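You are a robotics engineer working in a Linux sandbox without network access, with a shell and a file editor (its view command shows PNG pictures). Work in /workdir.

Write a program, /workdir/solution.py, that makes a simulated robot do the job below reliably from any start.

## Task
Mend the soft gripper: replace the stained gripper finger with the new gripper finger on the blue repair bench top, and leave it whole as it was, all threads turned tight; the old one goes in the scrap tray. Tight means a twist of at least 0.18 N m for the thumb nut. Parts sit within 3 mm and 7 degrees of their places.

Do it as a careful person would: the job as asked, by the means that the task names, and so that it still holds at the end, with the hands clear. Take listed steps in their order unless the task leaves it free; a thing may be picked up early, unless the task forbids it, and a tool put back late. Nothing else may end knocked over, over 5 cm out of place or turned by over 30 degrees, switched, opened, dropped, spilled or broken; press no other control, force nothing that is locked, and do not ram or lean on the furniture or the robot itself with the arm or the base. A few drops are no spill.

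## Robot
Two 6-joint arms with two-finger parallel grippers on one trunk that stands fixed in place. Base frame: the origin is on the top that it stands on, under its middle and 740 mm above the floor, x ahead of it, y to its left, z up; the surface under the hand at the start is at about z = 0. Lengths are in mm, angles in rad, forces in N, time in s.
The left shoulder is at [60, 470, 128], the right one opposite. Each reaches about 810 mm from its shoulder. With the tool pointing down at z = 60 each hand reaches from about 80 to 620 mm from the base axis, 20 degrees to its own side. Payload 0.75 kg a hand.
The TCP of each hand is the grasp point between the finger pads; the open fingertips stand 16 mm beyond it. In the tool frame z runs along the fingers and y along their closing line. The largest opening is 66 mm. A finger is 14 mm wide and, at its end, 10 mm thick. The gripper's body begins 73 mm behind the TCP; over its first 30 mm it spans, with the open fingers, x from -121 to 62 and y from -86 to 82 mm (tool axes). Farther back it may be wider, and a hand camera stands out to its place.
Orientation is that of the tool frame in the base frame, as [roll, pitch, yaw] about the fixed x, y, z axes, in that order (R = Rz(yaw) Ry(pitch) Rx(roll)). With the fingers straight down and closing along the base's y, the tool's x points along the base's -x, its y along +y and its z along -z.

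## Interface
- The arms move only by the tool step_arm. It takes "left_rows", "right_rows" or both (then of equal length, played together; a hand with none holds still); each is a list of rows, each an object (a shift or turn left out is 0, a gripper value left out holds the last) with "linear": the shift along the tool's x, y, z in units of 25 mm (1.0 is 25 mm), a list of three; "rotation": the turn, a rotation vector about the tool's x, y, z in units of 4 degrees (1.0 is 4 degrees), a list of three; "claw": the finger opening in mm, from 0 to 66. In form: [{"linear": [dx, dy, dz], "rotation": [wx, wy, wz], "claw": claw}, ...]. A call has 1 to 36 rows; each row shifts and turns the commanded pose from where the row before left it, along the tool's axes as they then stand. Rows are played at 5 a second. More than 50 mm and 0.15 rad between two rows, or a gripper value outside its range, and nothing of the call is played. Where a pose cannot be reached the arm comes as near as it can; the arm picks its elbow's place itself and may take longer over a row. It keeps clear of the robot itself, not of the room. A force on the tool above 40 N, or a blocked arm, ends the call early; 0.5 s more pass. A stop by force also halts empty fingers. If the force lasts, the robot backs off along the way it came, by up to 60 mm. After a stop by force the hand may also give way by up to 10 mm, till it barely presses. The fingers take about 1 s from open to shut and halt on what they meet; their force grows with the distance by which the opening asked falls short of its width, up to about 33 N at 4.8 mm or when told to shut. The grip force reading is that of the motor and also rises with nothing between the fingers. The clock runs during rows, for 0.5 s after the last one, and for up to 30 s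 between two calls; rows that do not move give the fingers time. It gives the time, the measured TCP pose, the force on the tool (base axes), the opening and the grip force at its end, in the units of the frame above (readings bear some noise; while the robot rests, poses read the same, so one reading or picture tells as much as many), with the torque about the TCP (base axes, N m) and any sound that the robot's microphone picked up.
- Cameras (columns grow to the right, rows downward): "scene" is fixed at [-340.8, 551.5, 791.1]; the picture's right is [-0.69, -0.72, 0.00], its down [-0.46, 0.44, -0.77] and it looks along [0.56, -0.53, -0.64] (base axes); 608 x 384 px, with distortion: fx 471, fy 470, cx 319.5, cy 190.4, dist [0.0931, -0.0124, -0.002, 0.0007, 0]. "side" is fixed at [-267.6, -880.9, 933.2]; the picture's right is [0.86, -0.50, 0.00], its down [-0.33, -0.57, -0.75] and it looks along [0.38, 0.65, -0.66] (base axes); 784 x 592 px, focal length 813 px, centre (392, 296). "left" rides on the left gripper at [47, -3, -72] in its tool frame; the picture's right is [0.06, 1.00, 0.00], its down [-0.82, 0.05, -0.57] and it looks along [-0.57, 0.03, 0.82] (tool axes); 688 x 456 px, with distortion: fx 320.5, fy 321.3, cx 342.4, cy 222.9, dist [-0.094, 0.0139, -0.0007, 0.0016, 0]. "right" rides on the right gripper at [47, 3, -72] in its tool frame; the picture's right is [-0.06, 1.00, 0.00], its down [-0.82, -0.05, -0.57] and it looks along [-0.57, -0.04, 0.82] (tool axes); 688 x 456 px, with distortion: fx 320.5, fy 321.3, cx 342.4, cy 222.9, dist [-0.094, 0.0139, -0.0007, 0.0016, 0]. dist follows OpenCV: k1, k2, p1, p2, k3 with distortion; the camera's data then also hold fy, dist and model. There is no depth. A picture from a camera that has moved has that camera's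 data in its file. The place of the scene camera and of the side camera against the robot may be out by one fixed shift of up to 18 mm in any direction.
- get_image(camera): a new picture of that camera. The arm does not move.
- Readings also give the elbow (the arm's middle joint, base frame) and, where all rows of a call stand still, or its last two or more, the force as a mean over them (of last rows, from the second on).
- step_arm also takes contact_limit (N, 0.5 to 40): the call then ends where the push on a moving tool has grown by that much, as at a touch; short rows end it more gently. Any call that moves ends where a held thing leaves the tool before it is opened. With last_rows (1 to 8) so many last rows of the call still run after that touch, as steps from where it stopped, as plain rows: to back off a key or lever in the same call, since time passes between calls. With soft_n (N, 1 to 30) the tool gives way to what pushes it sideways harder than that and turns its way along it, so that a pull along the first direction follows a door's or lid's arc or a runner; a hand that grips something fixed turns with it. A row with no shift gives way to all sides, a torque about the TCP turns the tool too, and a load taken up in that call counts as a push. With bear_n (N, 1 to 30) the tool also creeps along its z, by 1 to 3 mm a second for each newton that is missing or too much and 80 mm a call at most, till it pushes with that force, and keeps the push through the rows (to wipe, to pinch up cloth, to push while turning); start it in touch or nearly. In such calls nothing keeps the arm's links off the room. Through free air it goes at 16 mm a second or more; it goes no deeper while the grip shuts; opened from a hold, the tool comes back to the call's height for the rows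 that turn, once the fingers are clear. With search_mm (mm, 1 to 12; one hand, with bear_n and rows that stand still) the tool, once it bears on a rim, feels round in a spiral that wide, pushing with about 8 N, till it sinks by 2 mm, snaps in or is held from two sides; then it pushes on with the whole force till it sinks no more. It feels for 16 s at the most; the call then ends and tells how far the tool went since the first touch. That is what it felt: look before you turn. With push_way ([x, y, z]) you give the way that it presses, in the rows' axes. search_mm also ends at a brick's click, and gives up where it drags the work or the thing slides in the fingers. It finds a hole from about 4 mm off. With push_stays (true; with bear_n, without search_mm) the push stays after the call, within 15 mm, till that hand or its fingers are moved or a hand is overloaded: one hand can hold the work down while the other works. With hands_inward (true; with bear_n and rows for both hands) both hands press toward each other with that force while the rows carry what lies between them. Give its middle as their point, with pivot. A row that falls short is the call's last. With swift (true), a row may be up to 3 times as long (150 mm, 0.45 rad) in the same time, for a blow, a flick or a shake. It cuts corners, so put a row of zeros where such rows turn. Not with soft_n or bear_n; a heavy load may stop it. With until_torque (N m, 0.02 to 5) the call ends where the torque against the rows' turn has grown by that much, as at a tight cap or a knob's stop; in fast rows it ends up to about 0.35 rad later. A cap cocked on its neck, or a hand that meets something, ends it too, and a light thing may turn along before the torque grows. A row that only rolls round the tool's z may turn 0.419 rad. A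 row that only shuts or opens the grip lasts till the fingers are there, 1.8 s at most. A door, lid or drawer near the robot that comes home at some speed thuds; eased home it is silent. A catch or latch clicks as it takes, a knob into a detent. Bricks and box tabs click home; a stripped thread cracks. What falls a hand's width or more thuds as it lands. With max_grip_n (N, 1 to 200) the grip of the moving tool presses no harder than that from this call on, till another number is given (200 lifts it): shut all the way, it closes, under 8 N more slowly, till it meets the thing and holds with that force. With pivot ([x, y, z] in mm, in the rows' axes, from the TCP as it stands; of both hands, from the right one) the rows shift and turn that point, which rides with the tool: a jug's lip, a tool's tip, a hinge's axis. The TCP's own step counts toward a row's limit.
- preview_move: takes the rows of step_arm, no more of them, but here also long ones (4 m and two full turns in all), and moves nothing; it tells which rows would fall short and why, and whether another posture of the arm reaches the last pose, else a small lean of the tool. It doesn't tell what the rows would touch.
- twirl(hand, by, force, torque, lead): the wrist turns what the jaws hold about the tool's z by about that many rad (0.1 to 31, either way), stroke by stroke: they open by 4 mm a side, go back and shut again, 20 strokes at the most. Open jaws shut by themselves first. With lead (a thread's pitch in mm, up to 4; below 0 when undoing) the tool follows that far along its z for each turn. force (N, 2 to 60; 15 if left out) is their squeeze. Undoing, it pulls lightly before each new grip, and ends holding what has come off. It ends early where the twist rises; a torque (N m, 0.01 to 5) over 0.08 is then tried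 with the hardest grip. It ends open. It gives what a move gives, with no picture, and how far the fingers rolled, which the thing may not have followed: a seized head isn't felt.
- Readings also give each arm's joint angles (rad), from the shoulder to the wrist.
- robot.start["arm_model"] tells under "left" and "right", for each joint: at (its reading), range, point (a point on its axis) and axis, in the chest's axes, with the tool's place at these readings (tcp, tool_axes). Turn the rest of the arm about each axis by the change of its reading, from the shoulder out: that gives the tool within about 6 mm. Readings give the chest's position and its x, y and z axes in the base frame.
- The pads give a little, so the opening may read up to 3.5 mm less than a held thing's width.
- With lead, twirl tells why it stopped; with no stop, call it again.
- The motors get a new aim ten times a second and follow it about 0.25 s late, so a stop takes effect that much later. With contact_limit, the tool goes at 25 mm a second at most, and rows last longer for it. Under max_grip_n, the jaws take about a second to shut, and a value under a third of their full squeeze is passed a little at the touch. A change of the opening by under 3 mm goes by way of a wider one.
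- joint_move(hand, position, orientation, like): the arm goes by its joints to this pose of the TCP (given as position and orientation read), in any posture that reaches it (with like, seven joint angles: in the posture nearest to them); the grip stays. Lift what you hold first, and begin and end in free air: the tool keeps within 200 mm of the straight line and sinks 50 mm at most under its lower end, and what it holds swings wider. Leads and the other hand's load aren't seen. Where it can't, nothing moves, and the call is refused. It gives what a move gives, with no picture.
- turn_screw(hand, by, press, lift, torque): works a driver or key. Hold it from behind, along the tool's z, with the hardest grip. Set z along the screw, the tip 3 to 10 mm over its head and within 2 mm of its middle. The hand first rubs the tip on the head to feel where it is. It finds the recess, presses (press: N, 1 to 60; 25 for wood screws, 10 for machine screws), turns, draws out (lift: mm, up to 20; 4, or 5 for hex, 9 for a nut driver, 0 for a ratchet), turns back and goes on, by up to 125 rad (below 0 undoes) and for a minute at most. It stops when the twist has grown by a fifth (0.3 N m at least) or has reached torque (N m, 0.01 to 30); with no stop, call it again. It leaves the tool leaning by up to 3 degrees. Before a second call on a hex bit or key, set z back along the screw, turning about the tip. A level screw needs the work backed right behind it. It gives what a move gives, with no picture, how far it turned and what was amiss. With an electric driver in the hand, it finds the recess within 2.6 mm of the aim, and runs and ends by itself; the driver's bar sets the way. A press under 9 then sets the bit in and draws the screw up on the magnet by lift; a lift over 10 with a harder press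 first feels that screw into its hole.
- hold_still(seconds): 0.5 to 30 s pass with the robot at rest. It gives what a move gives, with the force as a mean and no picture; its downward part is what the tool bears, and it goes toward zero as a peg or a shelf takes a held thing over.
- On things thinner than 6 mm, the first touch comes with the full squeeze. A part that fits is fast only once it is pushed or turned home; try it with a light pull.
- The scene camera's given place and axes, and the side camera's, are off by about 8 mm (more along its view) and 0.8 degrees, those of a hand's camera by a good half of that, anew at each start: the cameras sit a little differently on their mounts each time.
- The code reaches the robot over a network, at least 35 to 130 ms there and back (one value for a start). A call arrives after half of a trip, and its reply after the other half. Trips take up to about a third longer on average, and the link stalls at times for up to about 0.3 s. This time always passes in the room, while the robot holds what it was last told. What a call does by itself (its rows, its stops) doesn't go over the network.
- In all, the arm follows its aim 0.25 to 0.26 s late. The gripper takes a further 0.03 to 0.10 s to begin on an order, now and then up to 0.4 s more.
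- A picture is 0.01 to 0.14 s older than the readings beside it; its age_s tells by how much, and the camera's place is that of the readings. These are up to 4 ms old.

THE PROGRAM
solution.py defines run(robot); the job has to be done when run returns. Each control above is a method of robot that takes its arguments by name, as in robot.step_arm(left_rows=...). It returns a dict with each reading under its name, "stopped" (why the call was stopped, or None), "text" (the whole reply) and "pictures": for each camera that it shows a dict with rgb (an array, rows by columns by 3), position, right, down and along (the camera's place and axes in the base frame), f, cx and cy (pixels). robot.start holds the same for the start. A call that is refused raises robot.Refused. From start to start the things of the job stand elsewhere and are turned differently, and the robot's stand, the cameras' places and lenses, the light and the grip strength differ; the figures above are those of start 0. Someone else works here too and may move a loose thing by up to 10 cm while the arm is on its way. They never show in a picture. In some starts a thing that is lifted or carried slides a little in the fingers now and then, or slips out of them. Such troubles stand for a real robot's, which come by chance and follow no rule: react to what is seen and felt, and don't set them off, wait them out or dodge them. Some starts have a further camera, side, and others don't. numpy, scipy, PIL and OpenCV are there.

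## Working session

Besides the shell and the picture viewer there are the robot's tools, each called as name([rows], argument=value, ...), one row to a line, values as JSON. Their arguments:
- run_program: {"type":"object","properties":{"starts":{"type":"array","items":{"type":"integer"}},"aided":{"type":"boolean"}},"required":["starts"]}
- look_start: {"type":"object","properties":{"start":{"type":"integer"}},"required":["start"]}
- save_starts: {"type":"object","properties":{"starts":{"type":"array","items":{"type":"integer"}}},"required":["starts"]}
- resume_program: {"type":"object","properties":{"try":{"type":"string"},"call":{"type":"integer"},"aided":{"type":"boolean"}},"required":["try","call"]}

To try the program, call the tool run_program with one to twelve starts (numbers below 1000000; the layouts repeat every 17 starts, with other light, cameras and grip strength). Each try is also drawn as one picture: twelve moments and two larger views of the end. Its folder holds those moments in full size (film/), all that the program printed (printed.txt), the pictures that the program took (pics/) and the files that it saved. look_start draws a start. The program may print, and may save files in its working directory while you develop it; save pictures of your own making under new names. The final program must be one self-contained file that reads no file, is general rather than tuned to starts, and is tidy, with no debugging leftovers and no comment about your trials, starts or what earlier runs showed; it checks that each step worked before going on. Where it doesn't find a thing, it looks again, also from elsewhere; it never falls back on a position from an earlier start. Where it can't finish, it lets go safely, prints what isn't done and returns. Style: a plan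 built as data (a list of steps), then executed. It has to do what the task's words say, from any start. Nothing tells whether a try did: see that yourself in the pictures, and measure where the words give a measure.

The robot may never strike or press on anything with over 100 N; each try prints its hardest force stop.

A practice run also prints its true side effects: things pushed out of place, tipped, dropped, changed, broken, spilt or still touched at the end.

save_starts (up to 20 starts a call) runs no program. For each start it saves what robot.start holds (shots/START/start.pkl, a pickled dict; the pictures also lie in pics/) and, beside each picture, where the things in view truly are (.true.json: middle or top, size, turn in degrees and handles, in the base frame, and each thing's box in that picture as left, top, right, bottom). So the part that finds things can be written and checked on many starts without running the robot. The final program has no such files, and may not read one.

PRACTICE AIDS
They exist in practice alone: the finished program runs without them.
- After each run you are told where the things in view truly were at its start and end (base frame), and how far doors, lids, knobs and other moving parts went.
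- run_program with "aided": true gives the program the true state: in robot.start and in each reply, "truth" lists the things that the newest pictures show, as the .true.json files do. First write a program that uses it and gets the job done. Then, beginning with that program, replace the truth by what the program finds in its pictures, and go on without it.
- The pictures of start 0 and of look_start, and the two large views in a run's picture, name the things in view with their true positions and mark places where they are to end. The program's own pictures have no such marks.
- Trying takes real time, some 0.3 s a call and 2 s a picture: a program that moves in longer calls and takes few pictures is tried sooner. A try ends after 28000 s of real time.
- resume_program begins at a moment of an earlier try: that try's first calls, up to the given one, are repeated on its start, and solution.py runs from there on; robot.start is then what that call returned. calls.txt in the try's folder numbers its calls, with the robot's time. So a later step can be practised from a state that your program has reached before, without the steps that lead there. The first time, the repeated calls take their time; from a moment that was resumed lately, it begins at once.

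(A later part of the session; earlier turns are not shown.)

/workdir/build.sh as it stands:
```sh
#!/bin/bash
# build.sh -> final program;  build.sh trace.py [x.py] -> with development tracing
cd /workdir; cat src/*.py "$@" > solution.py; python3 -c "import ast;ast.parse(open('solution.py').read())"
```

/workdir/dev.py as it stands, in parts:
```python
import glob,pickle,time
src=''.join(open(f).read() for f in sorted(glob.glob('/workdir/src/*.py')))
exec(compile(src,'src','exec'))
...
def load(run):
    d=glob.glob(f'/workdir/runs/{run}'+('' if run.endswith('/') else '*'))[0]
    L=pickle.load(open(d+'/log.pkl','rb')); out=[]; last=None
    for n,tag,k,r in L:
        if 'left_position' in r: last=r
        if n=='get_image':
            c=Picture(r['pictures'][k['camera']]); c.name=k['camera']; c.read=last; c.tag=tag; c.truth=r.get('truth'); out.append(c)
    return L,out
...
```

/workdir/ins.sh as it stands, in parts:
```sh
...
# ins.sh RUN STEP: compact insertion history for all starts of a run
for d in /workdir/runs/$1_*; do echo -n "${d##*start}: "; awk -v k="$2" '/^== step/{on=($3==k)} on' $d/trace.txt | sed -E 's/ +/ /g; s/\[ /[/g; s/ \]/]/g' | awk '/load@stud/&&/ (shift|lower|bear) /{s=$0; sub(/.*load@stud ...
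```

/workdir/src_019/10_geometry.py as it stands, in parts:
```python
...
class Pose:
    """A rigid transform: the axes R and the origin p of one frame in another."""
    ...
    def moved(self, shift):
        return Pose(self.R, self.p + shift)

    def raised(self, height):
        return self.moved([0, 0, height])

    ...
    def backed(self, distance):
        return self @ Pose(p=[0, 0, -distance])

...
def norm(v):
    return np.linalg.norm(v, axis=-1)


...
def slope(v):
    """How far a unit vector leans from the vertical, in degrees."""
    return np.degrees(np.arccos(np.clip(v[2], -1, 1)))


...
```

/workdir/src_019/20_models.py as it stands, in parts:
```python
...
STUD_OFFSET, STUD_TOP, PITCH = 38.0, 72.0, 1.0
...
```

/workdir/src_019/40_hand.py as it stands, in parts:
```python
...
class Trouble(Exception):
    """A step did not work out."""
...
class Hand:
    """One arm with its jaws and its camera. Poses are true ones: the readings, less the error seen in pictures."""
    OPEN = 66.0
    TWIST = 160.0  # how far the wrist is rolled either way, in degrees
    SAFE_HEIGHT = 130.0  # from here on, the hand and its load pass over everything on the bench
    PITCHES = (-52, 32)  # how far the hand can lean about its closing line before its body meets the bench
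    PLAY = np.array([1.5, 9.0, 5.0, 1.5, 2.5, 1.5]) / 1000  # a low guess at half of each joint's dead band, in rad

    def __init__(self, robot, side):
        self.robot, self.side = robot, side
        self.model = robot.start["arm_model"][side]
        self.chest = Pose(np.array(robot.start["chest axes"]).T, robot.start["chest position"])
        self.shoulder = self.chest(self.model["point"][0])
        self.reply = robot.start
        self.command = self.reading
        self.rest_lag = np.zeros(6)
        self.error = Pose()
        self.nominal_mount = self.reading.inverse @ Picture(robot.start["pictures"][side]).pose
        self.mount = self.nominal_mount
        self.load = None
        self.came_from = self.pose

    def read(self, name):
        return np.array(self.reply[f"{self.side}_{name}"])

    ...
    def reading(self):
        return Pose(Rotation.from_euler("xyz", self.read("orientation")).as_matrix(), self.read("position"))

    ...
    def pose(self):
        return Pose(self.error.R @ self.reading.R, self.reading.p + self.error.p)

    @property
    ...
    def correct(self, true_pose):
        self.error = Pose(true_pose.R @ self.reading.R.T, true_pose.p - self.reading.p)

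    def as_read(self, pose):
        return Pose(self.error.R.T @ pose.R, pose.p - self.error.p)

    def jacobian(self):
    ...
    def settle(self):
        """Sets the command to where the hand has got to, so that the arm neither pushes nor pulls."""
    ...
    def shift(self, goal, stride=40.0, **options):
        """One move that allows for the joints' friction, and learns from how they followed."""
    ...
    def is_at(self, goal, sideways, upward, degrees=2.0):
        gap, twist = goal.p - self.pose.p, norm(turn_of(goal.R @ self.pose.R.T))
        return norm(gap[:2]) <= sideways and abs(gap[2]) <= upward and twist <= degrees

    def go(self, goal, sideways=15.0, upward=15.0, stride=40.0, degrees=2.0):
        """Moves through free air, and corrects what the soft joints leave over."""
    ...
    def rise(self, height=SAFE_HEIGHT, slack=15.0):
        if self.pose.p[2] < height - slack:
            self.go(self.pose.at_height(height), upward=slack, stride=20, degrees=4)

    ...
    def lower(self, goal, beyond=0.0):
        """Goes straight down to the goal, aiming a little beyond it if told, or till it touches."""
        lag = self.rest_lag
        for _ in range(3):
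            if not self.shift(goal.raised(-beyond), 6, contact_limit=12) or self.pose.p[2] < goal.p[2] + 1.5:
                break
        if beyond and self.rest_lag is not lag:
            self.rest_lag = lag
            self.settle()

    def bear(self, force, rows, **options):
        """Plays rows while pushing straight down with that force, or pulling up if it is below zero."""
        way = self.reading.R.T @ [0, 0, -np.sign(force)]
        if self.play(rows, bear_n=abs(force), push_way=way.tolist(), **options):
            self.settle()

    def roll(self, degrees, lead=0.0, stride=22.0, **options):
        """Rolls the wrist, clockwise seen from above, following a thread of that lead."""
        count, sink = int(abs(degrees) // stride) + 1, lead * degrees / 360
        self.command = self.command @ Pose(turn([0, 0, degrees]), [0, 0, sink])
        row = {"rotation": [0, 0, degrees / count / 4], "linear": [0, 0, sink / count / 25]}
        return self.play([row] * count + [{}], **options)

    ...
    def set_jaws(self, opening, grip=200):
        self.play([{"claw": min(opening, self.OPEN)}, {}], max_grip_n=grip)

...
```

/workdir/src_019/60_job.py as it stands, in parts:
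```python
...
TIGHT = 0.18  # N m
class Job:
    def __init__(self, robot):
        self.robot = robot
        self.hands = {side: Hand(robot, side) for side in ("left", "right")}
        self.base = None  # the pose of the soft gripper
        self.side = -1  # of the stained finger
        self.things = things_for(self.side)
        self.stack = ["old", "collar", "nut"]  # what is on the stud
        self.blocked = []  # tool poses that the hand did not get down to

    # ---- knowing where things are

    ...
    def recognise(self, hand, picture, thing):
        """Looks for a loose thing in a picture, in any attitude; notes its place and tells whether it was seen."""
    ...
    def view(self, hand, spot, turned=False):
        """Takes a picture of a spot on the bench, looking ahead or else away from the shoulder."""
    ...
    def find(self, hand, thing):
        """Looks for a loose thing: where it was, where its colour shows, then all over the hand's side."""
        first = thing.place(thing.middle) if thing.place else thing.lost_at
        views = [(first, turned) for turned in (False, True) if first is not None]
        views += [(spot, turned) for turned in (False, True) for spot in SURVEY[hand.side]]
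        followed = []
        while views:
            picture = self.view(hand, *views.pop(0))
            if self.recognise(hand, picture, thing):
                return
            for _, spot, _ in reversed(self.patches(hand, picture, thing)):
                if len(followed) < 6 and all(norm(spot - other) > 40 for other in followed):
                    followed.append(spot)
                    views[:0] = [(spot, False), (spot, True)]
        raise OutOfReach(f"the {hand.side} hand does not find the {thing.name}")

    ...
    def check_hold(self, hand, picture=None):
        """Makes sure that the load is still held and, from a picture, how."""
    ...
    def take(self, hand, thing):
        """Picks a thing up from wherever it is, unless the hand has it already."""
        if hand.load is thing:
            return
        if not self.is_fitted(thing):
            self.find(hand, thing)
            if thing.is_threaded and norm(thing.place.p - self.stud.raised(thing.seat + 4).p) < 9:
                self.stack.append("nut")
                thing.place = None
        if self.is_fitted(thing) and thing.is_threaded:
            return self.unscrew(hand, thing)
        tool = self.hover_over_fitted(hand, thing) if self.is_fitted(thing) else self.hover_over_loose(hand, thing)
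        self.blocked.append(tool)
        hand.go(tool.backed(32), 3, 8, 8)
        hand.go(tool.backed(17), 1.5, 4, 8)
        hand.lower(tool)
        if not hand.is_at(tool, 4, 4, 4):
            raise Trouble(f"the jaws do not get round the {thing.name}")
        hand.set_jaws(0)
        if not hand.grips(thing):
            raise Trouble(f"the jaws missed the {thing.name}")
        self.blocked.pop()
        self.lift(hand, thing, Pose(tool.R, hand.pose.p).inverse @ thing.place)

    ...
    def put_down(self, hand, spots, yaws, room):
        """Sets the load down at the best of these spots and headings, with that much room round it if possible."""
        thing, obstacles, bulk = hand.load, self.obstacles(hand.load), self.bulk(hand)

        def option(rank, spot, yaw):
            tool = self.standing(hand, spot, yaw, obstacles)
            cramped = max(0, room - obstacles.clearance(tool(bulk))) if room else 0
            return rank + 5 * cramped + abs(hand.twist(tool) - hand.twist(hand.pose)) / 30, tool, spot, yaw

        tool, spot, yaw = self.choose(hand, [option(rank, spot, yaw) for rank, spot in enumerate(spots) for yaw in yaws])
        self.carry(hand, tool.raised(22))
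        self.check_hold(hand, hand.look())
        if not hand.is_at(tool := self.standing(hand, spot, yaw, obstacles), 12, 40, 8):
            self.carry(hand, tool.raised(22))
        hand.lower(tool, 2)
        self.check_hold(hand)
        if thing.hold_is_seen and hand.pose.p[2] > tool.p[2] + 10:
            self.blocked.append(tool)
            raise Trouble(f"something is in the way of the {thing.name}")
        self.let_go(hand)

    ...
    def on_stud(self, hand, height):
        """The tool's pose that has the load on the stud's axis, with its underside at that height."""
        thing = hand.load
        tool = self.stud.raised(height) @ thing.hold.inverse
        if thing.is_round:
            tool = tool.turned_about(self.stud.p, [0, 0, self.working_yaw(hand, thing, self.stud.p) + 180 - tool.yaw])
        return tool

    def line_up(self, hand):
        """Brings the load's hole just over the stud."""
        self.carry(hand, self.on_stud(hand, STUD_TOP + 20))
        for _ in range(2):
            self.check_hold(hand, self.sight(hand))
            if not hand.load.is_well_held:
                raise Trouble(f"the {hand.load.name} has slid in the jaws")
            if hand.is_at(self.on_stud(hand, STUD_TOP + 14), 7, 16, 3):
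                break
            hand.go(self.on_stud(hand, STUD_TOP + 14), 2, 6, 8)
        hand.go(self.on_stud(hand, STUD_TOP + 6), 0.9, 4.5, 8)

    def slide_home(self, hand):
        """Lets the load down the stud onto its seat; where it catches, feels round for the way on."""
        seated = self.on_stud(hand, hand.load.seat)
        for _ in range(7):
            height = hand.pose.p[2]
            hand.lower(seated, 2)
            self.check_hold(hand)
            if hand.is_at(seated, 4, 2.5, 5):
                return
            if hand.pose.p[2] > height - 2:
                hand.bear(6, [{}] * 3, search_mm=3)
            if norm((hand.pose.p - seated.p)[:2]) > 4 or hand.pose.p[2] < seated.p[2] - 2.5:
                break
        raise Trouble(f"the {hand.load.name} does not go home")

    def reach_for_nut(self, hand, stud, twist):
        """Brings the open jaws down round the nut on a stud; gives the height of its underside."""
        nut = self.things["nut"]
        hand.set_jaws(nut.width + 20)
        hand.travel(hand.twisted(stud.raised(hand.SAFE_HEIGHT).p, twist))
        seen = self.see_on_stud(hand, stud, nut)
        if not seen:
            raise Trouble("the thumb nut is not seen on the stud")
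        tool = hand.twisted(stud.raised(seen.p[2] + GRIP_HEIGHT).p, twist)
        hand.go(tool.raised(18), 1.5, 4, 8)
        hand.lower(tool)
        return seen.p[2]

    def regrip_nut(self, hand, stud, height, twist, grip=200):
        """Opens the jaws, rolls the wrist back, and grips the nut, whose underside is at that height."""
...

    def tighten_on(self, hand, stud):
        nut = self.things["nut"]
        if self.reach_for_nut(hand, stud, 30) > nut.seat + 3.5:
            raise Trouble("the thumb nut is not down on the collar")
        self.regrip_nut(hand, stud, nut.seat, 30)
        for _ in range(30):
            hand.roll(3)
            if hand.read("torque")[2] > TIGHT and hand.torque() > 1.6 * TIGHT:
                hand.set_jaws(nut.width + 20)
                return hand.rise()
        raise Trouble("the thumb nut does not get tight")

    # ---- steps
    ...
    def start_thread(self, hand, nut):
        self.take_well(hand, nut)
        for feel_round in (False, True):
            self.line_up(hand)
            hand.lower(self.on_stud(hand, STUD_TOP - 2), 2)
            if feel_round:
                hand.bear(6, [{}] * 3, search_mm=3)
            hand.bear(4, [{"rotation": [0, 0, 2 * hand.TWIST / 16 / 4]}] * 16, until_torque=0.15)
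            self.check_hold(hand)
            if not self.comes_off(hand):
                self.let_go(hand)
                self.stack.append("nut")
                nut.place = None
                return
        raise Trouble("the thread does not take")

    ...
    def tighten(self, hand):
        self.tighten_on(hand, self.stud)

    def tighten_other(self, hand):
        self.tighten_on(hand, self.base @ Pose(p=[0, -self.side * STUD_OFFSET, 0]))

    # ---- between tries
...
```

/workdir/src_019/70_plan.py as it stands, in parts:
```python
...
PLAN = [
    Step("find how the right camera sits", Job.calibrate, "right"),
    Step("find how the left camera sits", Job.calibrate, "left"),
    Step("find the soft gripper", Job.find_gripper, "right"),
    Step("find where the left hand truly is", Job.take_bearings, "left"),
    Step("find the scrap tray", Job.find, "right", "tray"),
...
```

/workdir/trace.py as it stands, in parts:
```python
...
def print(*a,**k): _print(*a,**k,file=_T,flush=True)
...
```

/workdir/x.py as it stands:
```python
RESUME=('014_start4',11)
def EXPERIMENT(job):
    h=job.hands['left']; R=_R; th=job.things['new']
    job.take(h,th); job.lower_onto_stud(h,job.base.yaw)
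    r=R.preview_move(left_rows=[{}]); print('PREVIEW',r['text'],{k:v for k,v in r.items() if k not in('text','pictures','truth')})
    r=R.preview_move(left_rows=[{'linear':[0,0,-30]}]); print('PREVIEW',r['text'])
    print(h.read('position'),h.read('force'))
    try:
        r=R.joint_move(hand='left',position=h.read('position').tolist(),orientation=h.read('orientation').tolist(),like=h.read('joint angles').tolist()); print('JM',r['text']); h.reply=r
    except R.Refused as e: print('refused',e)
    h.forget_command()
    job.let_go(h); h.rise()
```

View /workdir/v/a.png

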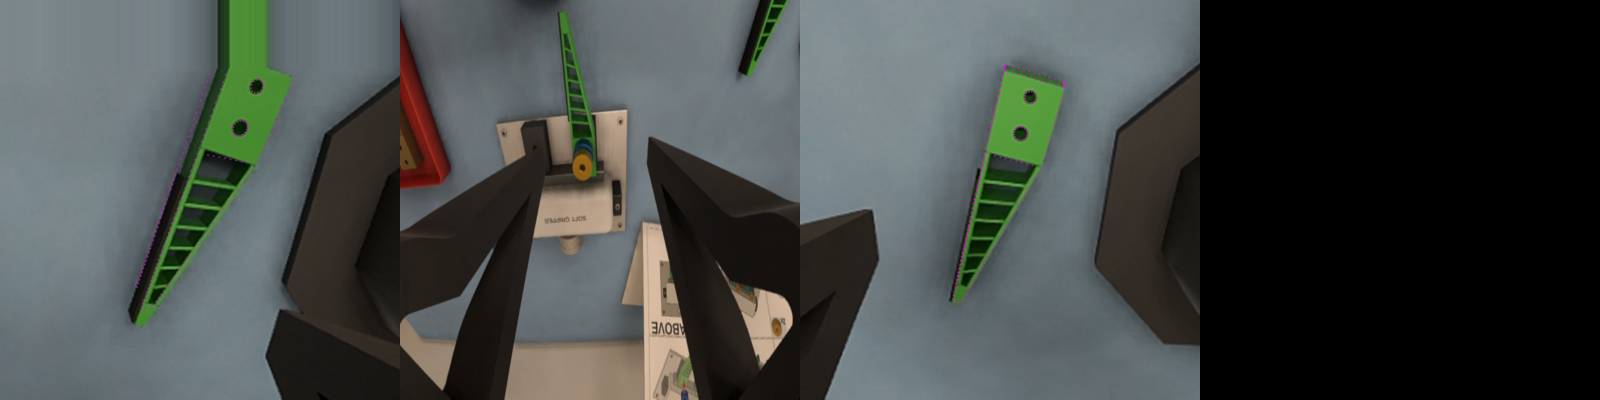

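```bash
cd /workdir && cat > ed.py <<'EOF'
def sub(f,a,b,n=1):
    p='/workdir/src/'+f; s=open(p).read(); assert s.count(a)>=1,('missing',a[:60]); assert n==0 or s.count(a)==n,('count',s.count(a),a[:60]); open(p,'w').write(s.replace(a,b))
H,J,T,V,M,G,PL='40_hand.py','60_job.py','50_things.py','30_vision.py','20_models.py','10_geometry.py','70_plan.py'
EOF
python3 - <<'EOF'
exec(open('/workdir/ed.py').read())
sub(H,"""    OPEN = 66.0
""","""    OPEN = 66.0
    WRIST = 200.0  # how far the wrist lies behind the TCP
""")
sub(H,"""        self.error = Pose()
""","""        self.error = Pose()  # by how much the wrist is truly turned and shifted against its reading
""")
sub(H,"""        return Pose(self.error.R @ self.reading.R, self.reading.p + self.error.p)
""","""        wrist = self.reading.backed(self.WRIST)
        return Pose(self.error.R @ wrist.R, wrist.p + self.error.p).backed(-self.WRIST)
""")
sub(H,"""        self.error = Pose(true_pose.R @ self.reading.R.T, true_pose.p - self.reading.p)
""","""        true, read = true_pose.backed(self.WRIST), self.reading.backed(self.WRIST)
        self.error = Pose(true.R @ read.R.T, true.p - read.p)
""")
sub(H,"""        return Pose(self.error.R.T @ pose.R, pose.p - self.error.p)
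""","""        wrist = pose.backed(self.WRIST)
        return Pose(self.error.R.T @ wrist.R, wrist.p - self.error.p).backed(-self.WRIST)
""")
sub(H,'''        """Goes straight down to the goal, aiming a little beyond it if told, or till it touches."""
        lag = self.rest_lag
        for _ in range(3):
            if not self.shift(goal.raised(-beyond), 6, contact_limit=12) or self.pose.p[2] < goal.p[2] + 1.5:
                break
        if beyond and self.rest_lag is not lag:
            self.rest_lag = lag
            self.settle()
''','''        """Goes straight down to the goal, aiming a little beyond it if told; tells whether a touch stopped it."""
        lag = self.rest_lag
        for _ in range(3):
            touched = not self.shift(goal.raised(-beyond), 6, contact_limit=12)
            if touched or self.pose.p[2] < goal.p[2] + 1.5:
                break
        if beyond and self.rest_lag is not lag:
            self.rest_lag = lag
            self.settle()
        return touched
''')
sub(J,"""            picture = self.view(hand, *views.pop(0))
            if self.recognise(hand, picture, thing):
                return
""","""            aim, turned = views.pop(0)
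            picture = self.view(hand, aim, turned)
            if self.recognise(hand, picture, thing):
                spot = thing.place(thing.middle)
                if norm(spot[:2] - aim[:2]) > 40:
                    self.recognise(hand, self.view(hand, spot, turned), thing)
                return
""")
sub(J,"""        hand.lower(tool)
        if not hand.is_at(tool, 4, 4, 4):
            raise Trouble(f"the jaws do not get round the {thing.name}")
        hand.set_jaws(0)
""","""        touched = hand.lower(tool)
        if not hand.is_at(tool, 4, 4, 4):
            raise Trouble(f"the jaws do not get round the {thing.name}")
        if touched or hand.read("force")[2] > 7:
            hand.go(hand.pose.raised(3), 2, 1.5, 8)
        hand.set_jaws(0)
""")
sub(J,"""hand.pose.p[2] > tool.p[2] + 10:""","""hand.pose.p[2] > tool.p[2] + 10 + slope(-tool.R[:, 2]) / 4:""")
sub(J,"""            hand.go(self.on_stud(hand, STUD_TOP + 14), 2, 6, 8)
        hand.go(self.on_stud(hand, STUD_TOP + 6), 0.9, 4.5, 8)

    def slide_home(self, hand):
        \"\"\"Lets the load down the stud onto its seat; where it catches, feels round for the way on.\"\"\"
        seated = self.on_stud(hand, hand.load.seat)
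        for _ in range(7):
            height = hand.pose.p[2]
            hand.lower(seated, 2)
            self.check_hold(hand)
            if hand.is_at(seated, 4, 2.5, 5):
                return
            if hand.pose.p[2] > height - 2:
                hand.bear(6, [{}] * 3, search_mm=3)
            if norm((hand.pose.p - seated.p)[:2]) > 4 or hand.pose.p[2] < seated.p[2] - 2.5:
                break
        raise Trouble(f"the {hand.load.name} does not go home")
""","""            hand.go(self.on_stud(hand, STUD_TOP + 14), 2, 6, 8)

    def enter(self, hand, height):
        \"\"\"Lowers the load onto the stud, at most to that height. The soft arm strays on its way down, much the same
        each time: if the load lands beside the stud's axis, the next try aims against that.\"\"\"
        aim = np.zeros(3)
        for _ in range(3):
            hand.go(self.on_stud(hand, STUD_TOP + 6).moved(aim), 0.9, 4.5, 8)
            hand.lower(self.on_stud(hand, height).moved(aim), 2)
            self.check_hold(hand)
            miss = hand.pose.p - self.on_stud(hand, STUD_TOP).p
            if miss[2] < -2.2 or norm(miss[:2]) < 1.1:
                return
            aim[:2] -= 0.6 * miss[:2]

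    def slide_home(self, hand):
        \"\"\"Lets the load down the stud onto its seat; where it catches, feels round for the way on.\"\"\"
        seated = self.on_stud(hand, hand.load.seat)
        self.enter(hand, hand.load.seat)
        for _ in range(6):
            height = hand.pose.p[2]
            if hand.is_at(seated, 4, 2.5, 5):
                return
            if norm((hand.pose.p - seated.p)[:2]) > 4 or height < seated.p[2]:
                break
            hand.lower(seated, 2)
            if hand.pose.p[2] > max(height - 2, seated.p[2] + 2.5):
                hand.bear(6, [{}] * 3, search_mm=3)
            self.check_hold(hand)
        raise Trouble(f"the {hand.load.name} does not go home")
""")
sub(J,"""            hand.lower(self.on_stud(hand, STUD_TOP - 2), 2)
            if feel_round:""","""            self.enter(hand, STUD_TOP - 2)
            if feel_round:""")
sub(J,"""    def tighten_on(self, hand, stud):
        nut = self.things["nut"]
        if self.reach_for_nut(hand, stud, 30) > nut.seat + 3.5:
            raise Trouble("the thumb nut is not down on the collar")
        self.regrip_nut(hand, stud, nut.seat, 30)
        for _ in range(30):
            hand.roll(3)
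            if hand.read("torque")[2] > TIGHT and hand.torque() > 1.6 * TIGHT:
                hand.set_jaws(nut.width + 20)
                return hand.rise()
        raise Trouble("the thumb nut does not get tight")
""","""    def tighten_on(self, hand, stud, notches, aim):
        \"\"\"Turns a nut on by these notches till the twist is up to the aim; the friction in the wrist reads as
        twist too, so the aim lies well above what is asked.\"\"\"
        nut, torque = self.things["nut"], 0.0
        if self.reach_for_nut(hand, stud, 60) > nut.seat + 3.5:
            raise Trouble("the thumb nut is not down on the collar")
        self.regrip_nut(hand, stud, nut.seat, 60)
        for notch in notches:
            hand.roll(notch)
            if hand.read("torque")[2] > TIGHT and (torque := hand.torque()) > aim:
                break
        hand.set_jaws(nut.width + 20)
        hand.rise()
        if torque < 1.2 * TIGHT:
            raise Trouble("the thumb nut does not get tight")
""")
sub(J,"""        self.tighten_on(hand, self.stud)
""","""        self.tighten_on(hand, self.stud, [4] * 40, 1.9 * TIGHT)
""")
sub(J,"""        self.tighten_on(hand, self.base @ Pose(p=[0, -self.side * STUD_OFFSET, 0]))
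""","""        self.tighten_on(hand, self.base @ Pose(p=[0, -self.side * STUD_OFFSET, 0]), self.spare_turn, 1.6 * TIGHT)
""")
sub(J,"""        self.blocked = []  # tool poses that the hand did not get down to
""","""        self.blocked = []  # tool poses that the hand did not get down to
        self.spare_turn = iter([3] * 10)  # what the other nut may be turned in all, in degrees
""")
EOF
grep -n "def tighten_on" -A16 src/60_job.py | head -3; for s in 18 20 22 23 24 25 26 27 28 29 30 21; do ./st.sh 019_start$s 14 200 | awk '/roll 3/{n++; for(i=1;i<NF;i++) if($i=="twist") t=$(i+1)} END{printf "%d:%s ",n,30-t}'; done
```

```text
433:    def tighten_on(self, hand, stud, notches, aim):
434-        """Turns a nut on by these notches till the twist is up to the aim; the friction in the wrist reads as
435-        twist too, so the aim lies well above what is asked."""
9:24 9:25 9:24 10:27 9:24 9:24 11:30 10:27 9:24 8:21 9:24 12:33 
```

```bash
cd /workdir && python3 - <<'EOF'
exec(open('/workdir/ed.py').read())
sub(J,"iter([3] * 10)","iter([3] * 10 + [2])")
sub(J,"self.reach_for_nut(hand, stud, 60)","self.reach_for_nut(hand, stud, 30)")
sub(J,"self.regrip_nut(hand, stud, nut.seat, 60)","self.regrip_nut(hand, stud, nut.seat, 30)")
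EOF
cat > inj.py <<'EOF'
# development only: opens the jaws at random moments while carrying, to practise finding dropped parts
_IR=None; _DROP=[None]; _DONE=set(); _STEP=[0]; CHANCE=0.75; SPAN={6:9,7:12,8:14,9:18,10:16,11:16}
_co2=carry_out
def carry_out(job,step):
    _STEP[0]=PLAN.index(step); return _co2(job,step)
_lift=Job.lift
def _l(j,h,t,hold):
    global _IR
    if _IR is None: _IR=np.random.default_rng(int(abs(sum(_R.start['left_position']))*100)+SEED)
    k=max(_STEP[0],6); _DROP[0]=None
    if k not in _DONE:
        _DONE.add(k)
        if _IR.random()<CHANCE: _DROP[0]=_R.t+_IR.uniform(1,SPAN[k])
    return _lift(j,h,t,hold)
Job.lift=_l
_play=Hand.play
def _p(h,rows,**o):
    if h.load and _DROP[0] and 'bear_n' not in o and 'claw' not in rows[0] and _R.t+0.2*len(rows)+0.7>_DROP[0]:
        k=int(np.clip((_DROP[0]-_R.t-0.5)/0.2,0,len(rows)-1)); _DROP[0]=None
        rows=[dict(r) for r in rows]+[{} for _ in range(7)]; rows[k]['claw']=h.opening+9; rows[k+3]['claw']=0
        print(f'  INJECT {h.load.name} row {k}/{len(rows)-7} from',h.pose.p)
    return _play(h,rows,**o)
Hand.play=_p
SEED=0
EOF
sed -i 's/\[-6:\]))/[-1:]))/' trace.py; ./build.sh trace.py inj.py; cat > sum.sh <<'EOF'
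#!/bin/bash
# sum.sh RUN: the troubles of each start, by step
for d in /workdir/runs/$1_*; do echo -n "${d##*start}: "; awk '/^== step/{k=$3; p=0; t=$6} /^  [a-zA-Z]/||/^Not/||/^Done/{ if(!p) printf "[%s] ",k; p=1; s=$0; sub(/^ +/,"",s); gsub(/the |thumb | hand| is| was/,"",s); if(s~/no longer in jaws/) next; if(s~/^INJECT/){s="INJ"}; s=substr(s,1,30); if(s==last){printf "+"} else printf "%s; ",s; last=s} END{print t}' $d/trace.txt; done
EOF
chmod +x sum.sh; ./sum.sh 019
```

```text
18: [15] Done: new finger fitted, both ; t=580
20: [10] jaws missed collar; [11] nut has slipped out; right stopped on its way; [15] Done: new finger fitted, both ; t=597
21: [15] Done: new finger fitted, both ; t=600
22: [15] Done: new finger fitted, both ; t=594
23: [9] left arm does not reach there; right arm does not reach there; [15] Done: new finger fitted, both ; t=649
24: [15] Done: new finger fitted, both ; t=550
25: [15] Done: new finger fitted, both ; t=595
26: [15] Done: new finger fitted, both ; t=651
27: [9] jaws missed new finger; [10] collar does not go home; +[11] right stopped on its way; something in way of nut; ++++[15] Done: new finger fitted, both ; t=749
28: [15] Done: new finger fitted, both ; t=539
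29: [11] nut has slid in jaws; [15] Done: new finger fitted, both ; t=627
30: [10] collar does not go home; [11] thread does not take; [15] Done: new finger fitted, both ; t=711
```

run_program(starts=[0,1,2,3,4,5,7,9,10,12,13,16], aided=true)

```text
start 0: the program ran to its end; ended at 740 s after 402 calls; force stops 0; side effects: none; picture: runs/020_start0/film.png
truly, at the start (base frame, mm): gripper finger middle [139.0, 37.0, 40.0], turned 90.0 degrees; gripper finger middle [216.0, 254.0, 10.0], turned 141.0 degrees; clamp collar middle [182.0, 38.0, 57.0], turned -90.0 degrees; clamp collar middle [182.0, -38.0, 57.0], turned -90.0 degrees; thumb nut middle [182.0, 38.0, 72.0], turned -90.0 degrees; thumb nut middle [182.0, -38.0, 72.0], turned -90.0 degrees; stained gripper finger middle [138.0, -37.0, 40.0], turned -90.0 degrees; grip scrap top [120.0, -280.0, 4.0], turned -90.0 degrees; scrap tray middle [120.0, -280.0, 15.0], turned -90.0 degrees; leaflet middle [486.0, 320.0, 133.0], turned -84.0 degrees
truly, at the end (base frame, mm): gripper finger middle [139.0, 37.0, 40.0], turned 90.0 degrees; gripper finger middle [138.0, -37.0, 40.0], turned -89.0 degrees; clamp collar middle [182.0, 38.0, 57.0], turned -90.0 degrees; clamp collar middle [182.0, -37.0, 57.0], turned -118.0 degrees; thumb nut middle [182.0, 38.0, 72.0], turned -114.0 degrees; thumb nut middle [182.0, -38.0, 72.0], turned 174.0 degrees; stained gripper finger middle [126.0, -279.0, 14.0], turned -91.0 degrees; grip scrap top [120.0, -280.0, 4.0], turned -90.0 degrees; scrap tray middle [120.0, -280.0, 15.0], turned -90.0 degrees; leaflet middle [486.0, 320.0, 133.0], turned -84.0 degrees
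Done: the new finger is fitted, both thumb nuts are tight, and the stained finger lies in the scrap tray.

start 1: the program ran to its end; ended at 428 s after 189 calls; force stops 0; side effects: none; picture: runs/020_start1/film.png
truly, at the start (base frame, mm): gripper finger middle [139.0, 37.0, 40.0], turned 90.0 degrees; gripper finger middle [171.0, 170.0, 10.0], turned 66.0 degrees; clamp collar middle [182.0, 38.0, 57.0], turned -90.0 degrees; clamp collar middle [182.0, -38.0, 57.0], turned -90.0 degrees; thumb nut middle [182.0, 38.0, 72.0], turned -90.0 degrees; thumb nut middle [182.0, -38.0, 72.0], turned -90.0 degrees; stained gripper finger middle [138.0, -37.0, 40.0], turned -90.0 degrees; grip scrap top [120.0, -280.0, 4.0], turned -90.0 degrees; scrap tray middle [120.0, -280.0, 15.0], turned -90.0 degrees; leaflet middle [486.0, 252.0, 133.0], turned -83.0 degrees
truly, at the end (base frame, mm): gripper finger middle [139.0, 37.0, 40.0], turned 90.0 degrees; gripper finger middle [171.0, 170.0, 10.0], turned 66.0 degrees; clamp collar middle [182.0, 38.0, 57.0], turned -90.0 degrees; clamp collar middle [182.0, -38.0, 57.0], turned -90.0 degrees; thumb nut middle [182.0, 38.0, 72.0], turned -90.0 degrees; thumb nut middle [337.0, -181.0, 8.0], turned 65.0 degrees; stained gripper finger middle [138.0, -37.0, 40.0], turned -90.0 degrees; grip scrap top [120.0, -280.0, 4.0], turned -90.0 degrees; scrap tray middle [120.0, -280.0, 15.0], turned -90.0 degrees; leaflet middle [486.0, 252.0, 133.0], turned -83.0 degrees
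Not done: set the thumb nut aside; set the collar aside; put the stained finger in the scrap tray; fit the new

start 2: the program ran to its end; ended at 937 s after 544 calls; force stops 12, the hardest at 61 N; side effects: none; picture: runs/020_start2/film.png
truly, at the start (base frame, mm): gripper finger middle [139.0, 37.0, 40.0], turned 90.0 degrees; gripper finger middle [291.0, 162.0, 10.0], turned 77.0 degrees; clamp collar middle [182.0, 38.0, 57.0], turned -90.0 degrees; clamp collar middle [182.0, -38.0, 57.0], turned -90.0 degrees; thumb nut middle [182.0, 38.0, 72.0], turned -90.0 degrees; thumb nut middle [182.0, -38.0, 72.0], turned -90.0 degrees; stained gripper finger middle [138.0, -37.0, 40.0], turned -90.0 degrees; grip scrap top [120.0, -280.0, 4.0], turned -90.0 degrees; scrap tray middle [120.0, -280.0, 15.0], turned -90.0 degrees; leaflet middle [485.0, 359.0, 133.0], turned -91.0 degrees
truly, at the end (base frame, mm): gripper finger middle [139.0, 37.0, 40.0], turned 90.0 degrees; gripper finger middle [138.0, -39.0, 40.0], turned -88.0 degrees; clamp collar middle [182.0, 38.0, 57.0], turned -90.0 degrees; clamp collar middle [182.0, -39.0, 57.0], turned -86.0 degrees; thumb nut middle [182.0, 38.0, 72.0], turned -90.0 degrees; thumb nut middle [273.0, -167.0, 13.0], turned -96.0 degrees; stained gripper finger middle [108.0, -285.0, 14.0], turned 93.0 degrees; grip scrap top [120.0, -280.0, 4.0], turned -90.0 degrees; scrap tray middle [120.0, -280.0, 15.0], turned -90.0 degrees; leaflet middle [485.0, 359.0, 133.0], turned -91.0 degrees
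Not done: start the thumb nut on its thread; run the thumb nut down; turn the thumb nut tight; see that the ot

start 3: the program ran to its end; ended at 688 s after 388 calls; force stops 0; side effects: none; picture: runs/020_start3/film.png
truly, at the start (base frame, mm): gripper finger middle [138.0, 37.0, 40.0], turned 90.0 degrees; gripper finger middle [46.0, 310.0, 10.0], turned 121.0 degrees; clamp collar middle [182.0, 38.0, 57.0], turned -90.0 degrees; clamp collar middle [182.0, -38.0, 57.0], turned -90.0 degrees; thumb nut middle [182.0, 38.0, 72.0], turned -90.0 degrees; thumb nut middle [182.0, -38.0, 72.0], turned -90.0 degrees; stained gripper finger middle [138.0, -37.0, 40.0], turned -90.0 degrees; grip scrap top [120.0, -280.0, 4.0], turned -90.0 degrees; leaflet middle [423.0, 210.0, 133.0], turned -89.0 degrees; scrap tray middle [120.0, -280.0, 15.0], turned -90.0 degrees
truly, at the end (base frame, mm): gripper finger middle [138.0, 37.0, 40.0], turned 90.0 degrees; gripper finger middle [138.0, -37.0, 40.0], turned -90.0 degrees; clamp collar middle [182.0, 38.0, 57.0], turned -90.0 degrees; clamp collar middle [182.0, -37.0, 57.0], turned -119.0 degrees; thumb nut middle [182.0, 38.0, 72.0], turned -113.0 degrees; thumb nut middle [182.0, -38.0, 72.0], turned -79.0 degrees; stained gripper finger middle [123.0, -279.0, 14.0], turned -90.0 degrees; grip scrap top [120.0, -280.0, 4.0], turned -90.0 degrees; scrap tray middle [120.0, -280.0, 15.0], turned -90.0 degrees; leaflet middle [423.0, 210.0, 133.0], turned -89.0 degrees
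Done: the new finger is fitted, both thumb nuts are tight, and the stained finger lies in the scrap tray.

start 4: the program ran to its end; ended at 743 s after 424 calls; force stops 0; side effects: none; picture: runs/020_start4/film.png
truly, at the start (base frame, mm): gripper finger middle [139.0, 37.0, 40.0], turned 90.0 degrees; gripper finger middle [101.0, 242.0, 10.0], turned 129.0 degrees; clamp collar middle [182.0, 38.0, 57.0], turned -90.0 degrees; clamp collar middle [182.0, -38.0, 57.0], turned -90.0 degrees; thumb nut middle [182.0, 38.0, 72.0], turned -90.0 degrees; thumb nut middle [182.0, -38.0, 72.0], turned -90.0 degrees; stained gripper finger middle [138.0, -37.0, 40.0], turned -90.0 degrees; grip scrap top [120.0, -280.0, 4.0], turned -90.0 degrees; leaflet middle [410.0, 310.0, 133.0], turned -86.0 degrees; scrap tray middle [120.0, -280.0, 15.0], turned -90.0 degrees
truly, at the end (base frame, mm): gripper finger middle [139.0, 37.0, 40.0], turned 90.0 degrees; gripper finger middle [136.0, -8.0, 15.0], turned 2.0 degrees; clamp collar middle [182.0, 38.0, 57.0], turned -90.0 degrees; clamp collar middle [337.0, -169.0, 7.0], turned -122.0 degrees; thumb nut middle [182.0, 38.0, 72.0], turned -90.0 degrees; thumb nut middle [273.0, -171.0, 8.0], turned -22.0 degrees; stained gripper finger middle [121.0, -288.0, 14.0], turned 91.0 degrees; grip scrap top [120.0, -281.0, 4.0], turned -90.0 degrees; scrap tray middle [120.0, -281.0, 15.0], turned -90.0 degrees; leaflet middle [410.0, 310.0, 133.0], turned -86.0 degrees
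Not done: fit the new finger; put the collar back; start the thumb nut on its thread; run the thumb nut down;

start 5: the program ran to its end; ended at 688 s after 412 calls; force stops 4, the hardest at 47 N; side effects: none; picture: runs/020_start5/film.png
truly, at the start (base frame, mm): gripper finger middle [139.0, 37.0, 40.0], turned 90.0 degrees; gripper finger middle [203.0, 308.0, 10.0], turned -109.0 degrees; clamp collar middle [182.0, 38.0, 57.0], turned -90.0 degrees; clamp collar middle [182.0, -38.0, 57.0], turned -90.0 degrees; thumb nut middle [182.0, 38.0, 72.0], turned -90.0 degrees; thumb nut middle [182.0, -38.0, 72.0], turned -90.0 degrees; stained gripper finger middle [138.0, -37.0, 40.0], turned -90.0 degrees; grip scrap top [120.0, -280.0, 4.0], turned -90.0 degrees; scrap tray middle [120.0, -280.0, 15.0], turned -90.0 degrees; leaflet middle [456.0, 346.0, 133.0], turned -102.0 degrees
truly, at the end (base frame, mm): gripper finger middle [139.0, 37.0, 40.0], turned 90.0 degrees; gripper finger middle [203.0, 308.0, 10.0], turned -109.0 degrees; clamp collar middle [182.0, 38.0, 57.0], turned -90.0 degrees; clamp collar middle [325.0, -172.0, 7.0], turned -118.0 degrees; thumb nut middle [182.0, 38.0, 72.0], turned -21.0 degrees; thumb nut middle [264.0, -168.0, 8.0], turned -43.0 degrees; stained gripper finger middle [149.0, 6.0, 29.0], turned 78.0 degrees; grip scrap top [120.0, -280.0, 4.0], turned -90.0 degrees; leaflet middle [456.0, 346.0, 133.0], turned -102.0 degrees; scrap tray middle [120.0, -280.0, 15.0], turned -90.0 degrees
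Not done: put the stained finger in the scrap tray; fit the new finger; put the collar back; start the thumb n

start 7: the program ran to its end; ended at 500 s after 290 calls; force stops 5, the hardest at 48 N; side effects: none; picture: runs/020_start7/film.png
truly, at the start (base frame, mm): gripper finger middle [139.0, 87.0, 40.0], turned 90.0 degrees; gripper finger middle [139.0, 271.0, 10.0], turned 30.0 degrees; clamp collar middle [182.0, 88.0, 57.0], turned -90.0 degrees; clamp collar middle [182.0, 12.0, 57.0], turned -90.0 degrees; thumb nut middle [182.0, 88.0, 72.0], turned -90.0 degrees; thumb nut middle [182.0, 12.0, 72.0], turned -90.0 degrees; stained gripper finger middle [139.0, 13.0, 40.0], turned -90.0 degrees; grip scrap top [120.0, -230.0, 4.0], turned -90.0 degrees; leaflet middle [501.0, 390.0, 133.0], turned -89.0 degrees; scrap tray middle [120.0, -230.0, 15.0], turned -90.0 degrees
truly, at the end (base frame, mm): gripper finger middle [139.0, 87.0, 40.0], turned 90.0 degrees; gripper finger middle [139.0, 271.0, 10.0], turned 30.0 degrees; clamp collar middle [182.0, 88.0, 57.0], turned -90.0 degrees; clamp collar middle [182.0, 12.0, 57.0], turned -90.0 degrees; thumb nut middle [182.0, 88.0, 72.0], turned -85.0 degrees; thumb nut middle [182.0, 12.0, 78.0], turned -22.0 degrees; stained gripper finger middle [139.0, 13.0, 40.0], turned -90.0 degrees; grip scrap top [120.0, -230.0, 4.0], turned -90.0 degrees; scrap tray middle [120.0, -230.0, 15.0], turned -90.0 degrees; leaflet middle [501.0, 390.0, 133.0], turned -89.0 degrees
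Not done: unscrew the thumb nut; set the thumb nut aside; set the collar aside; put the stained finger in the

start 9: the program ran to its end; ended at 689 s after 406 calls; force stops 0; side effects: none; picture: runs/020_start9/film.png
truly, at the start (base frame, mm): gripper finger middle [139.0, 87.0, 40.0], turned 90.0 degrees; gripper finger middle [217.0, 272.0, 10.0], turned -162.0 degrees; clamp collar middle [182.0, 88.0, 57.0], turned -90.0 degrees; clamp collar middle [182.0, 12.0, 57.0], turned -90.0 degrees; thumb nut middle [182.0, 88.0, 72.0], turned -90.0 degrees; thumb nut middle [182.0, 12.0, 72.0], turned -90.0 degrees; stained gripper finger middle [139.0, 13.0, 40.0], turned -90.0 degrees; grip scrap top [120.0, -230.0, 4.0], turned -90.0 degrees; leaflet middle [436.0, 321.0, 133.0], turned -93.0 degrees; scrap tray middle [120.0, -230.0, 15.0], turned -90.0 degrees
truly, at the end (base frame, mm): gripper finger middle [139.0, 87.0, 40.0], turned 90.0 degrees; gripper finger middle [138.0, 14.0, 40.0], turned -91.0 degrees; clamp collar middle [182.0, 88.0, 57.0], turned -90.0 degrees; clamp collar middle [183.0, 12.0, 57.0], turned -120.0 degrees; thumb nut middle [182.0, 88.0, 72.0], turned -112.0 degrees; thumb nut middle [182.0, 12.0, 72.0], turned -95.0 degrees; stained gripper finger middle [122.0, -229.0, 14.0], turned -91.0 degrees; grip scrap top [120.0, -230.0, 4.0], turned -90.0 degrees; scrap tray middle [120.0, -230.0, 15.0], turned -90.0 degrees; leaflet middle [436.0, 321.0, 133.0], turned -93.0 degrees
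Done: the new finger is fitted, both thumb nuts are tight, and the stained finger lies in the scrap tray.

start 10: the program ran to its end; ended at 815 s after 454 calls; force stops 0; side effects: none; picture: runs/020_start10/film.png
truly, at the start (base frame, mm): gripper finger middle [139.0, 37.0, 40.0], turned 90.0 degrees; gripper finger middle [95.0, 153.0, 10.0], turned -58.0 degrees; clamp collar middle [182.0, 38.0, 57.0], turned -90.0 degrees; clamp collar middle [182.0, -38.0, 57.0], turned -90.0 degrees; thumb nut middle [182.0, 38.0, 72.0], turned -90.0 degrees; thumb nut middle [182.0, -38.0, 72.0], turned -90.0 degrees; stained gripper finger middle [138.0, -37.0, 40.0], turned -90.0 degrees; grip scrap top [120.0, -280.0, 4.0], turned -90.0 degrees; leaflet middle [457.0, 223.0, 133.0], turned -87.0 degrees; scrap tray middle [120.0, -280.0, 15.0], turned -90.0 degrees
truly, at the end (base frame, mm): gripper finger middle [139.0, 37.0, 40.0], turned 90.0 degrees; gripper finger middle [139.0, -35.0, 40.0], turned -92.0 degrees; clamp collar middle [182.0, 38.0, 57.0], turned -90.0 degrees; clamp collar middle [182.0, -38.0, 57.0], turned -105.0 degrees; thumb nut middle [182.0, 38.0, 72.0], turned -114.0 degrees; thumb nut middle [182.0, -38.0, 72.0], turned -46.0 degrees; stained gripper finger middle [120.0, -293.0, 14.0], turned 93.0 degrees; grip scrap top [120.0, -280.0, 4.0], turned -90.0 degrees; scrap tray middle [120.0, -280.0, 15.0], turned -90.0 degrees; leaflet middle [457.0, 223.0, 133.0], turned -87.0 degrees
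Done: the new finger is fitted, both thumb nuts are tight, and the stained finger lies in the scrap tray.

start 12: the program ran to its end; ended at 474 s after 267 calls; force stops 0; side effects: none; picture: runs/020_start12/film.png
truly, at the start (base frame, mm): gripper finger middle [139.0, 37.0, 40.0], turned 90.0 degrees; gripper finger middle [86.0, 289.0, 10.0], turned -26.0 degrees; clamp collar middle [182.0, 38.0, 57.0], turned -90.0 degrees; clamp collar middle [182.0, -38.0, 57.0], turned -90.0 degrees; thumb nut middle [182.0, 38.0, 72.0], turned -90.0 degrees; thumb nut middle [182.0, -38.0, 72.0], turned -90.0 degrees; stained gripper finger middle [138.0, -37.0, 40.0], turned -90.0 degrees; grip scrap top [120.0, -280.0, 4.0], turned -90.0 degrees; leaflet middle [469.0, 223.0, 133.0], turned -99.0 degrees; scrap tray middle [120.0, -280.0, 15.0], turned -90.0 degrees
truly, at the end (base frame, mm): gripper finger middle [139.0, 37.0, 40.0], turned 90.0 degrees; gripper finger middle [86.0, 289.0, 10.0], turned -26.0 degrees; clamp collar middle [182.0, 38.0, 57.0], turned -90.0 degrees; clamp collar middle [182.0, -38.0, 57.0], turned -90.0 degrees; thumb nut middle [182.0, 38.0, 72.0], turned -84.0 degrees; thumb nut middle [182.0, -38.0, 78.0], turned -18.0 degrees; stained gripper finger middle [138.0, -37.0, 40.0], turned -90.0 degrees; grip scrap top [120.0, -280.0, 4.0], turned -90.0 degrees; leaflet middle [469.0, 223.0, 133.0], turned -99.0 degrees; scrap tray middle [120.0, -280.0, 15.0], turned -90.0 degrees
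Not done: set the thumb nut aside; set the collar aside; put the stained finger in the scrap tray; fit the new

start 13: the program ran to its end; ended at 867 s after 495 calls; force stops 0; side effects: none; picture: runs/020_start13/film.png
truly, at the start (base frame, mm): gripper finger middle [139.0, 37.0, 40.0], turned 90.0 degrees; gripper finger middle [159.0, 137.0, 10.0], turned 114.0 degrees; clamp collar middle [182.0, 38.0, 57.0], turned -90.0 degrees; clamp collar middle [182.0, -38.0, 57.0], turned -90.0 degrees; thumb nut middle [182.0, 38.0, 72.0], turned -90.0 degrees; thumb nut middle [182.0, -38.0, 72.0], turned -90.0 degrees; stained gripper finger middle [138.0, -37.0, 40.0], turned -90.0 degrees; grip scrap top [120.0, -280.0, 4.0], turned -90.0 degrees; leaflet middle [389.0, 341.0, 133.0], turned -87.0 degrees; scrap tray middle [120.0, -280.0, 15.0], turned -90.0 degrees
truly, at the end (base frame, mm): gripper finger middle [139.0, 37.0, 40.0], turned 90.0 degrees; gripper finger middle [139.0, -36.0, 40.0], turned -91.0 degrees; clamp collar middle [182.0, 38.0, 57.0], turned -90.0 degrees; clamp collar middle [182.0, -38.0, 57.0], turned -120.0 degrees; thumb nut middle [182.0, 38.0, 72.0], turned -113.0 degrees; thumb nut middle [182.0, -38.0, 72.0], turned -4.0 degrees; stained gripper finger middle [119.0, -277.0, 14.0], turned 90.0 degrees; grip scrap top [120.0, -280.0, 4.0], turned -90.0 degrees; leaflet middle [389.0, 341.0, 133.0], turned -87.0 degrees; scrap tray middle [120.0, -280.0, 15.0], turned -90.0 degrees
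Done: the new finger is fitted, both thumb nuts are tight, and the stained finger lies in the scrap tray.

start 16: the program ran to its end; ended at 553 s after 291 calls; force stops 0; side effects: none; picture: runs/020_start16/film.png
truly, at the start (base frame, mm): gripper finger middle [139.0, 37.0, 40.0], turned 90.0 degrees; gripper finger middle [138.0, 168.0, 10.0], turned 113.0 degrees; clamp collar middle [182.0, 38.0, 57.0], turned -90.0 degrees; clamp collar middle [182.0, -38.0, 57.0], turned -90.0 degrees; thumb nut middle [182.0, 38.0, 72.0], turned -90.0 degrees; thumb nut middle [182.0, -38.0, 72.0], turned -90.0 degrees; stained gripper finger middle [138.0, -37.0, 40.0], turned -90.0 degrees; grip scrap top [120.0, -280.0, 4.0], turned -90.0 degrees; leaflet middle [475.0, 210.0, 133.0], turned -80.0 degrees; scrap tray middle [120.0, -280.0, 15.0], turned -90.0 degrees
truly, at the end (base frame, mm): gripper finger middle [139.0, 37.0, 40.0], turned 90.0 degrees; gripper finger middle [138.0, 168.0, 10.0], turned 113.0 degrees; clamp collar middle [182.0, 38.0, 57.0], turned -90.0 degrees; clamp collar middle [182.0, -39.0, 57.0], turned -90.0 degrees; thumb nut middle [182.0, 38.0, 72.0], turned -90.0 degrees; thumb nut middle [182.0, -38.0, 78.0], turned -19.0 degrees; stained gripper finger middle [139.0, -38.0, 40.0], turned -90.0 degrees; grip scrap top [120.0, -280.0, 4.0], turned -90.0 degrees; leaflet middle [475.0, 210.0, 133.0], turned -80.0 degrees; scrap tray middle [120.0, -280.0, 15.0], turned -90.0 degrees
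Not done: unscrew the thumb nut; set the thumb nut aside; set the collar aside; put the stained finger in the
```

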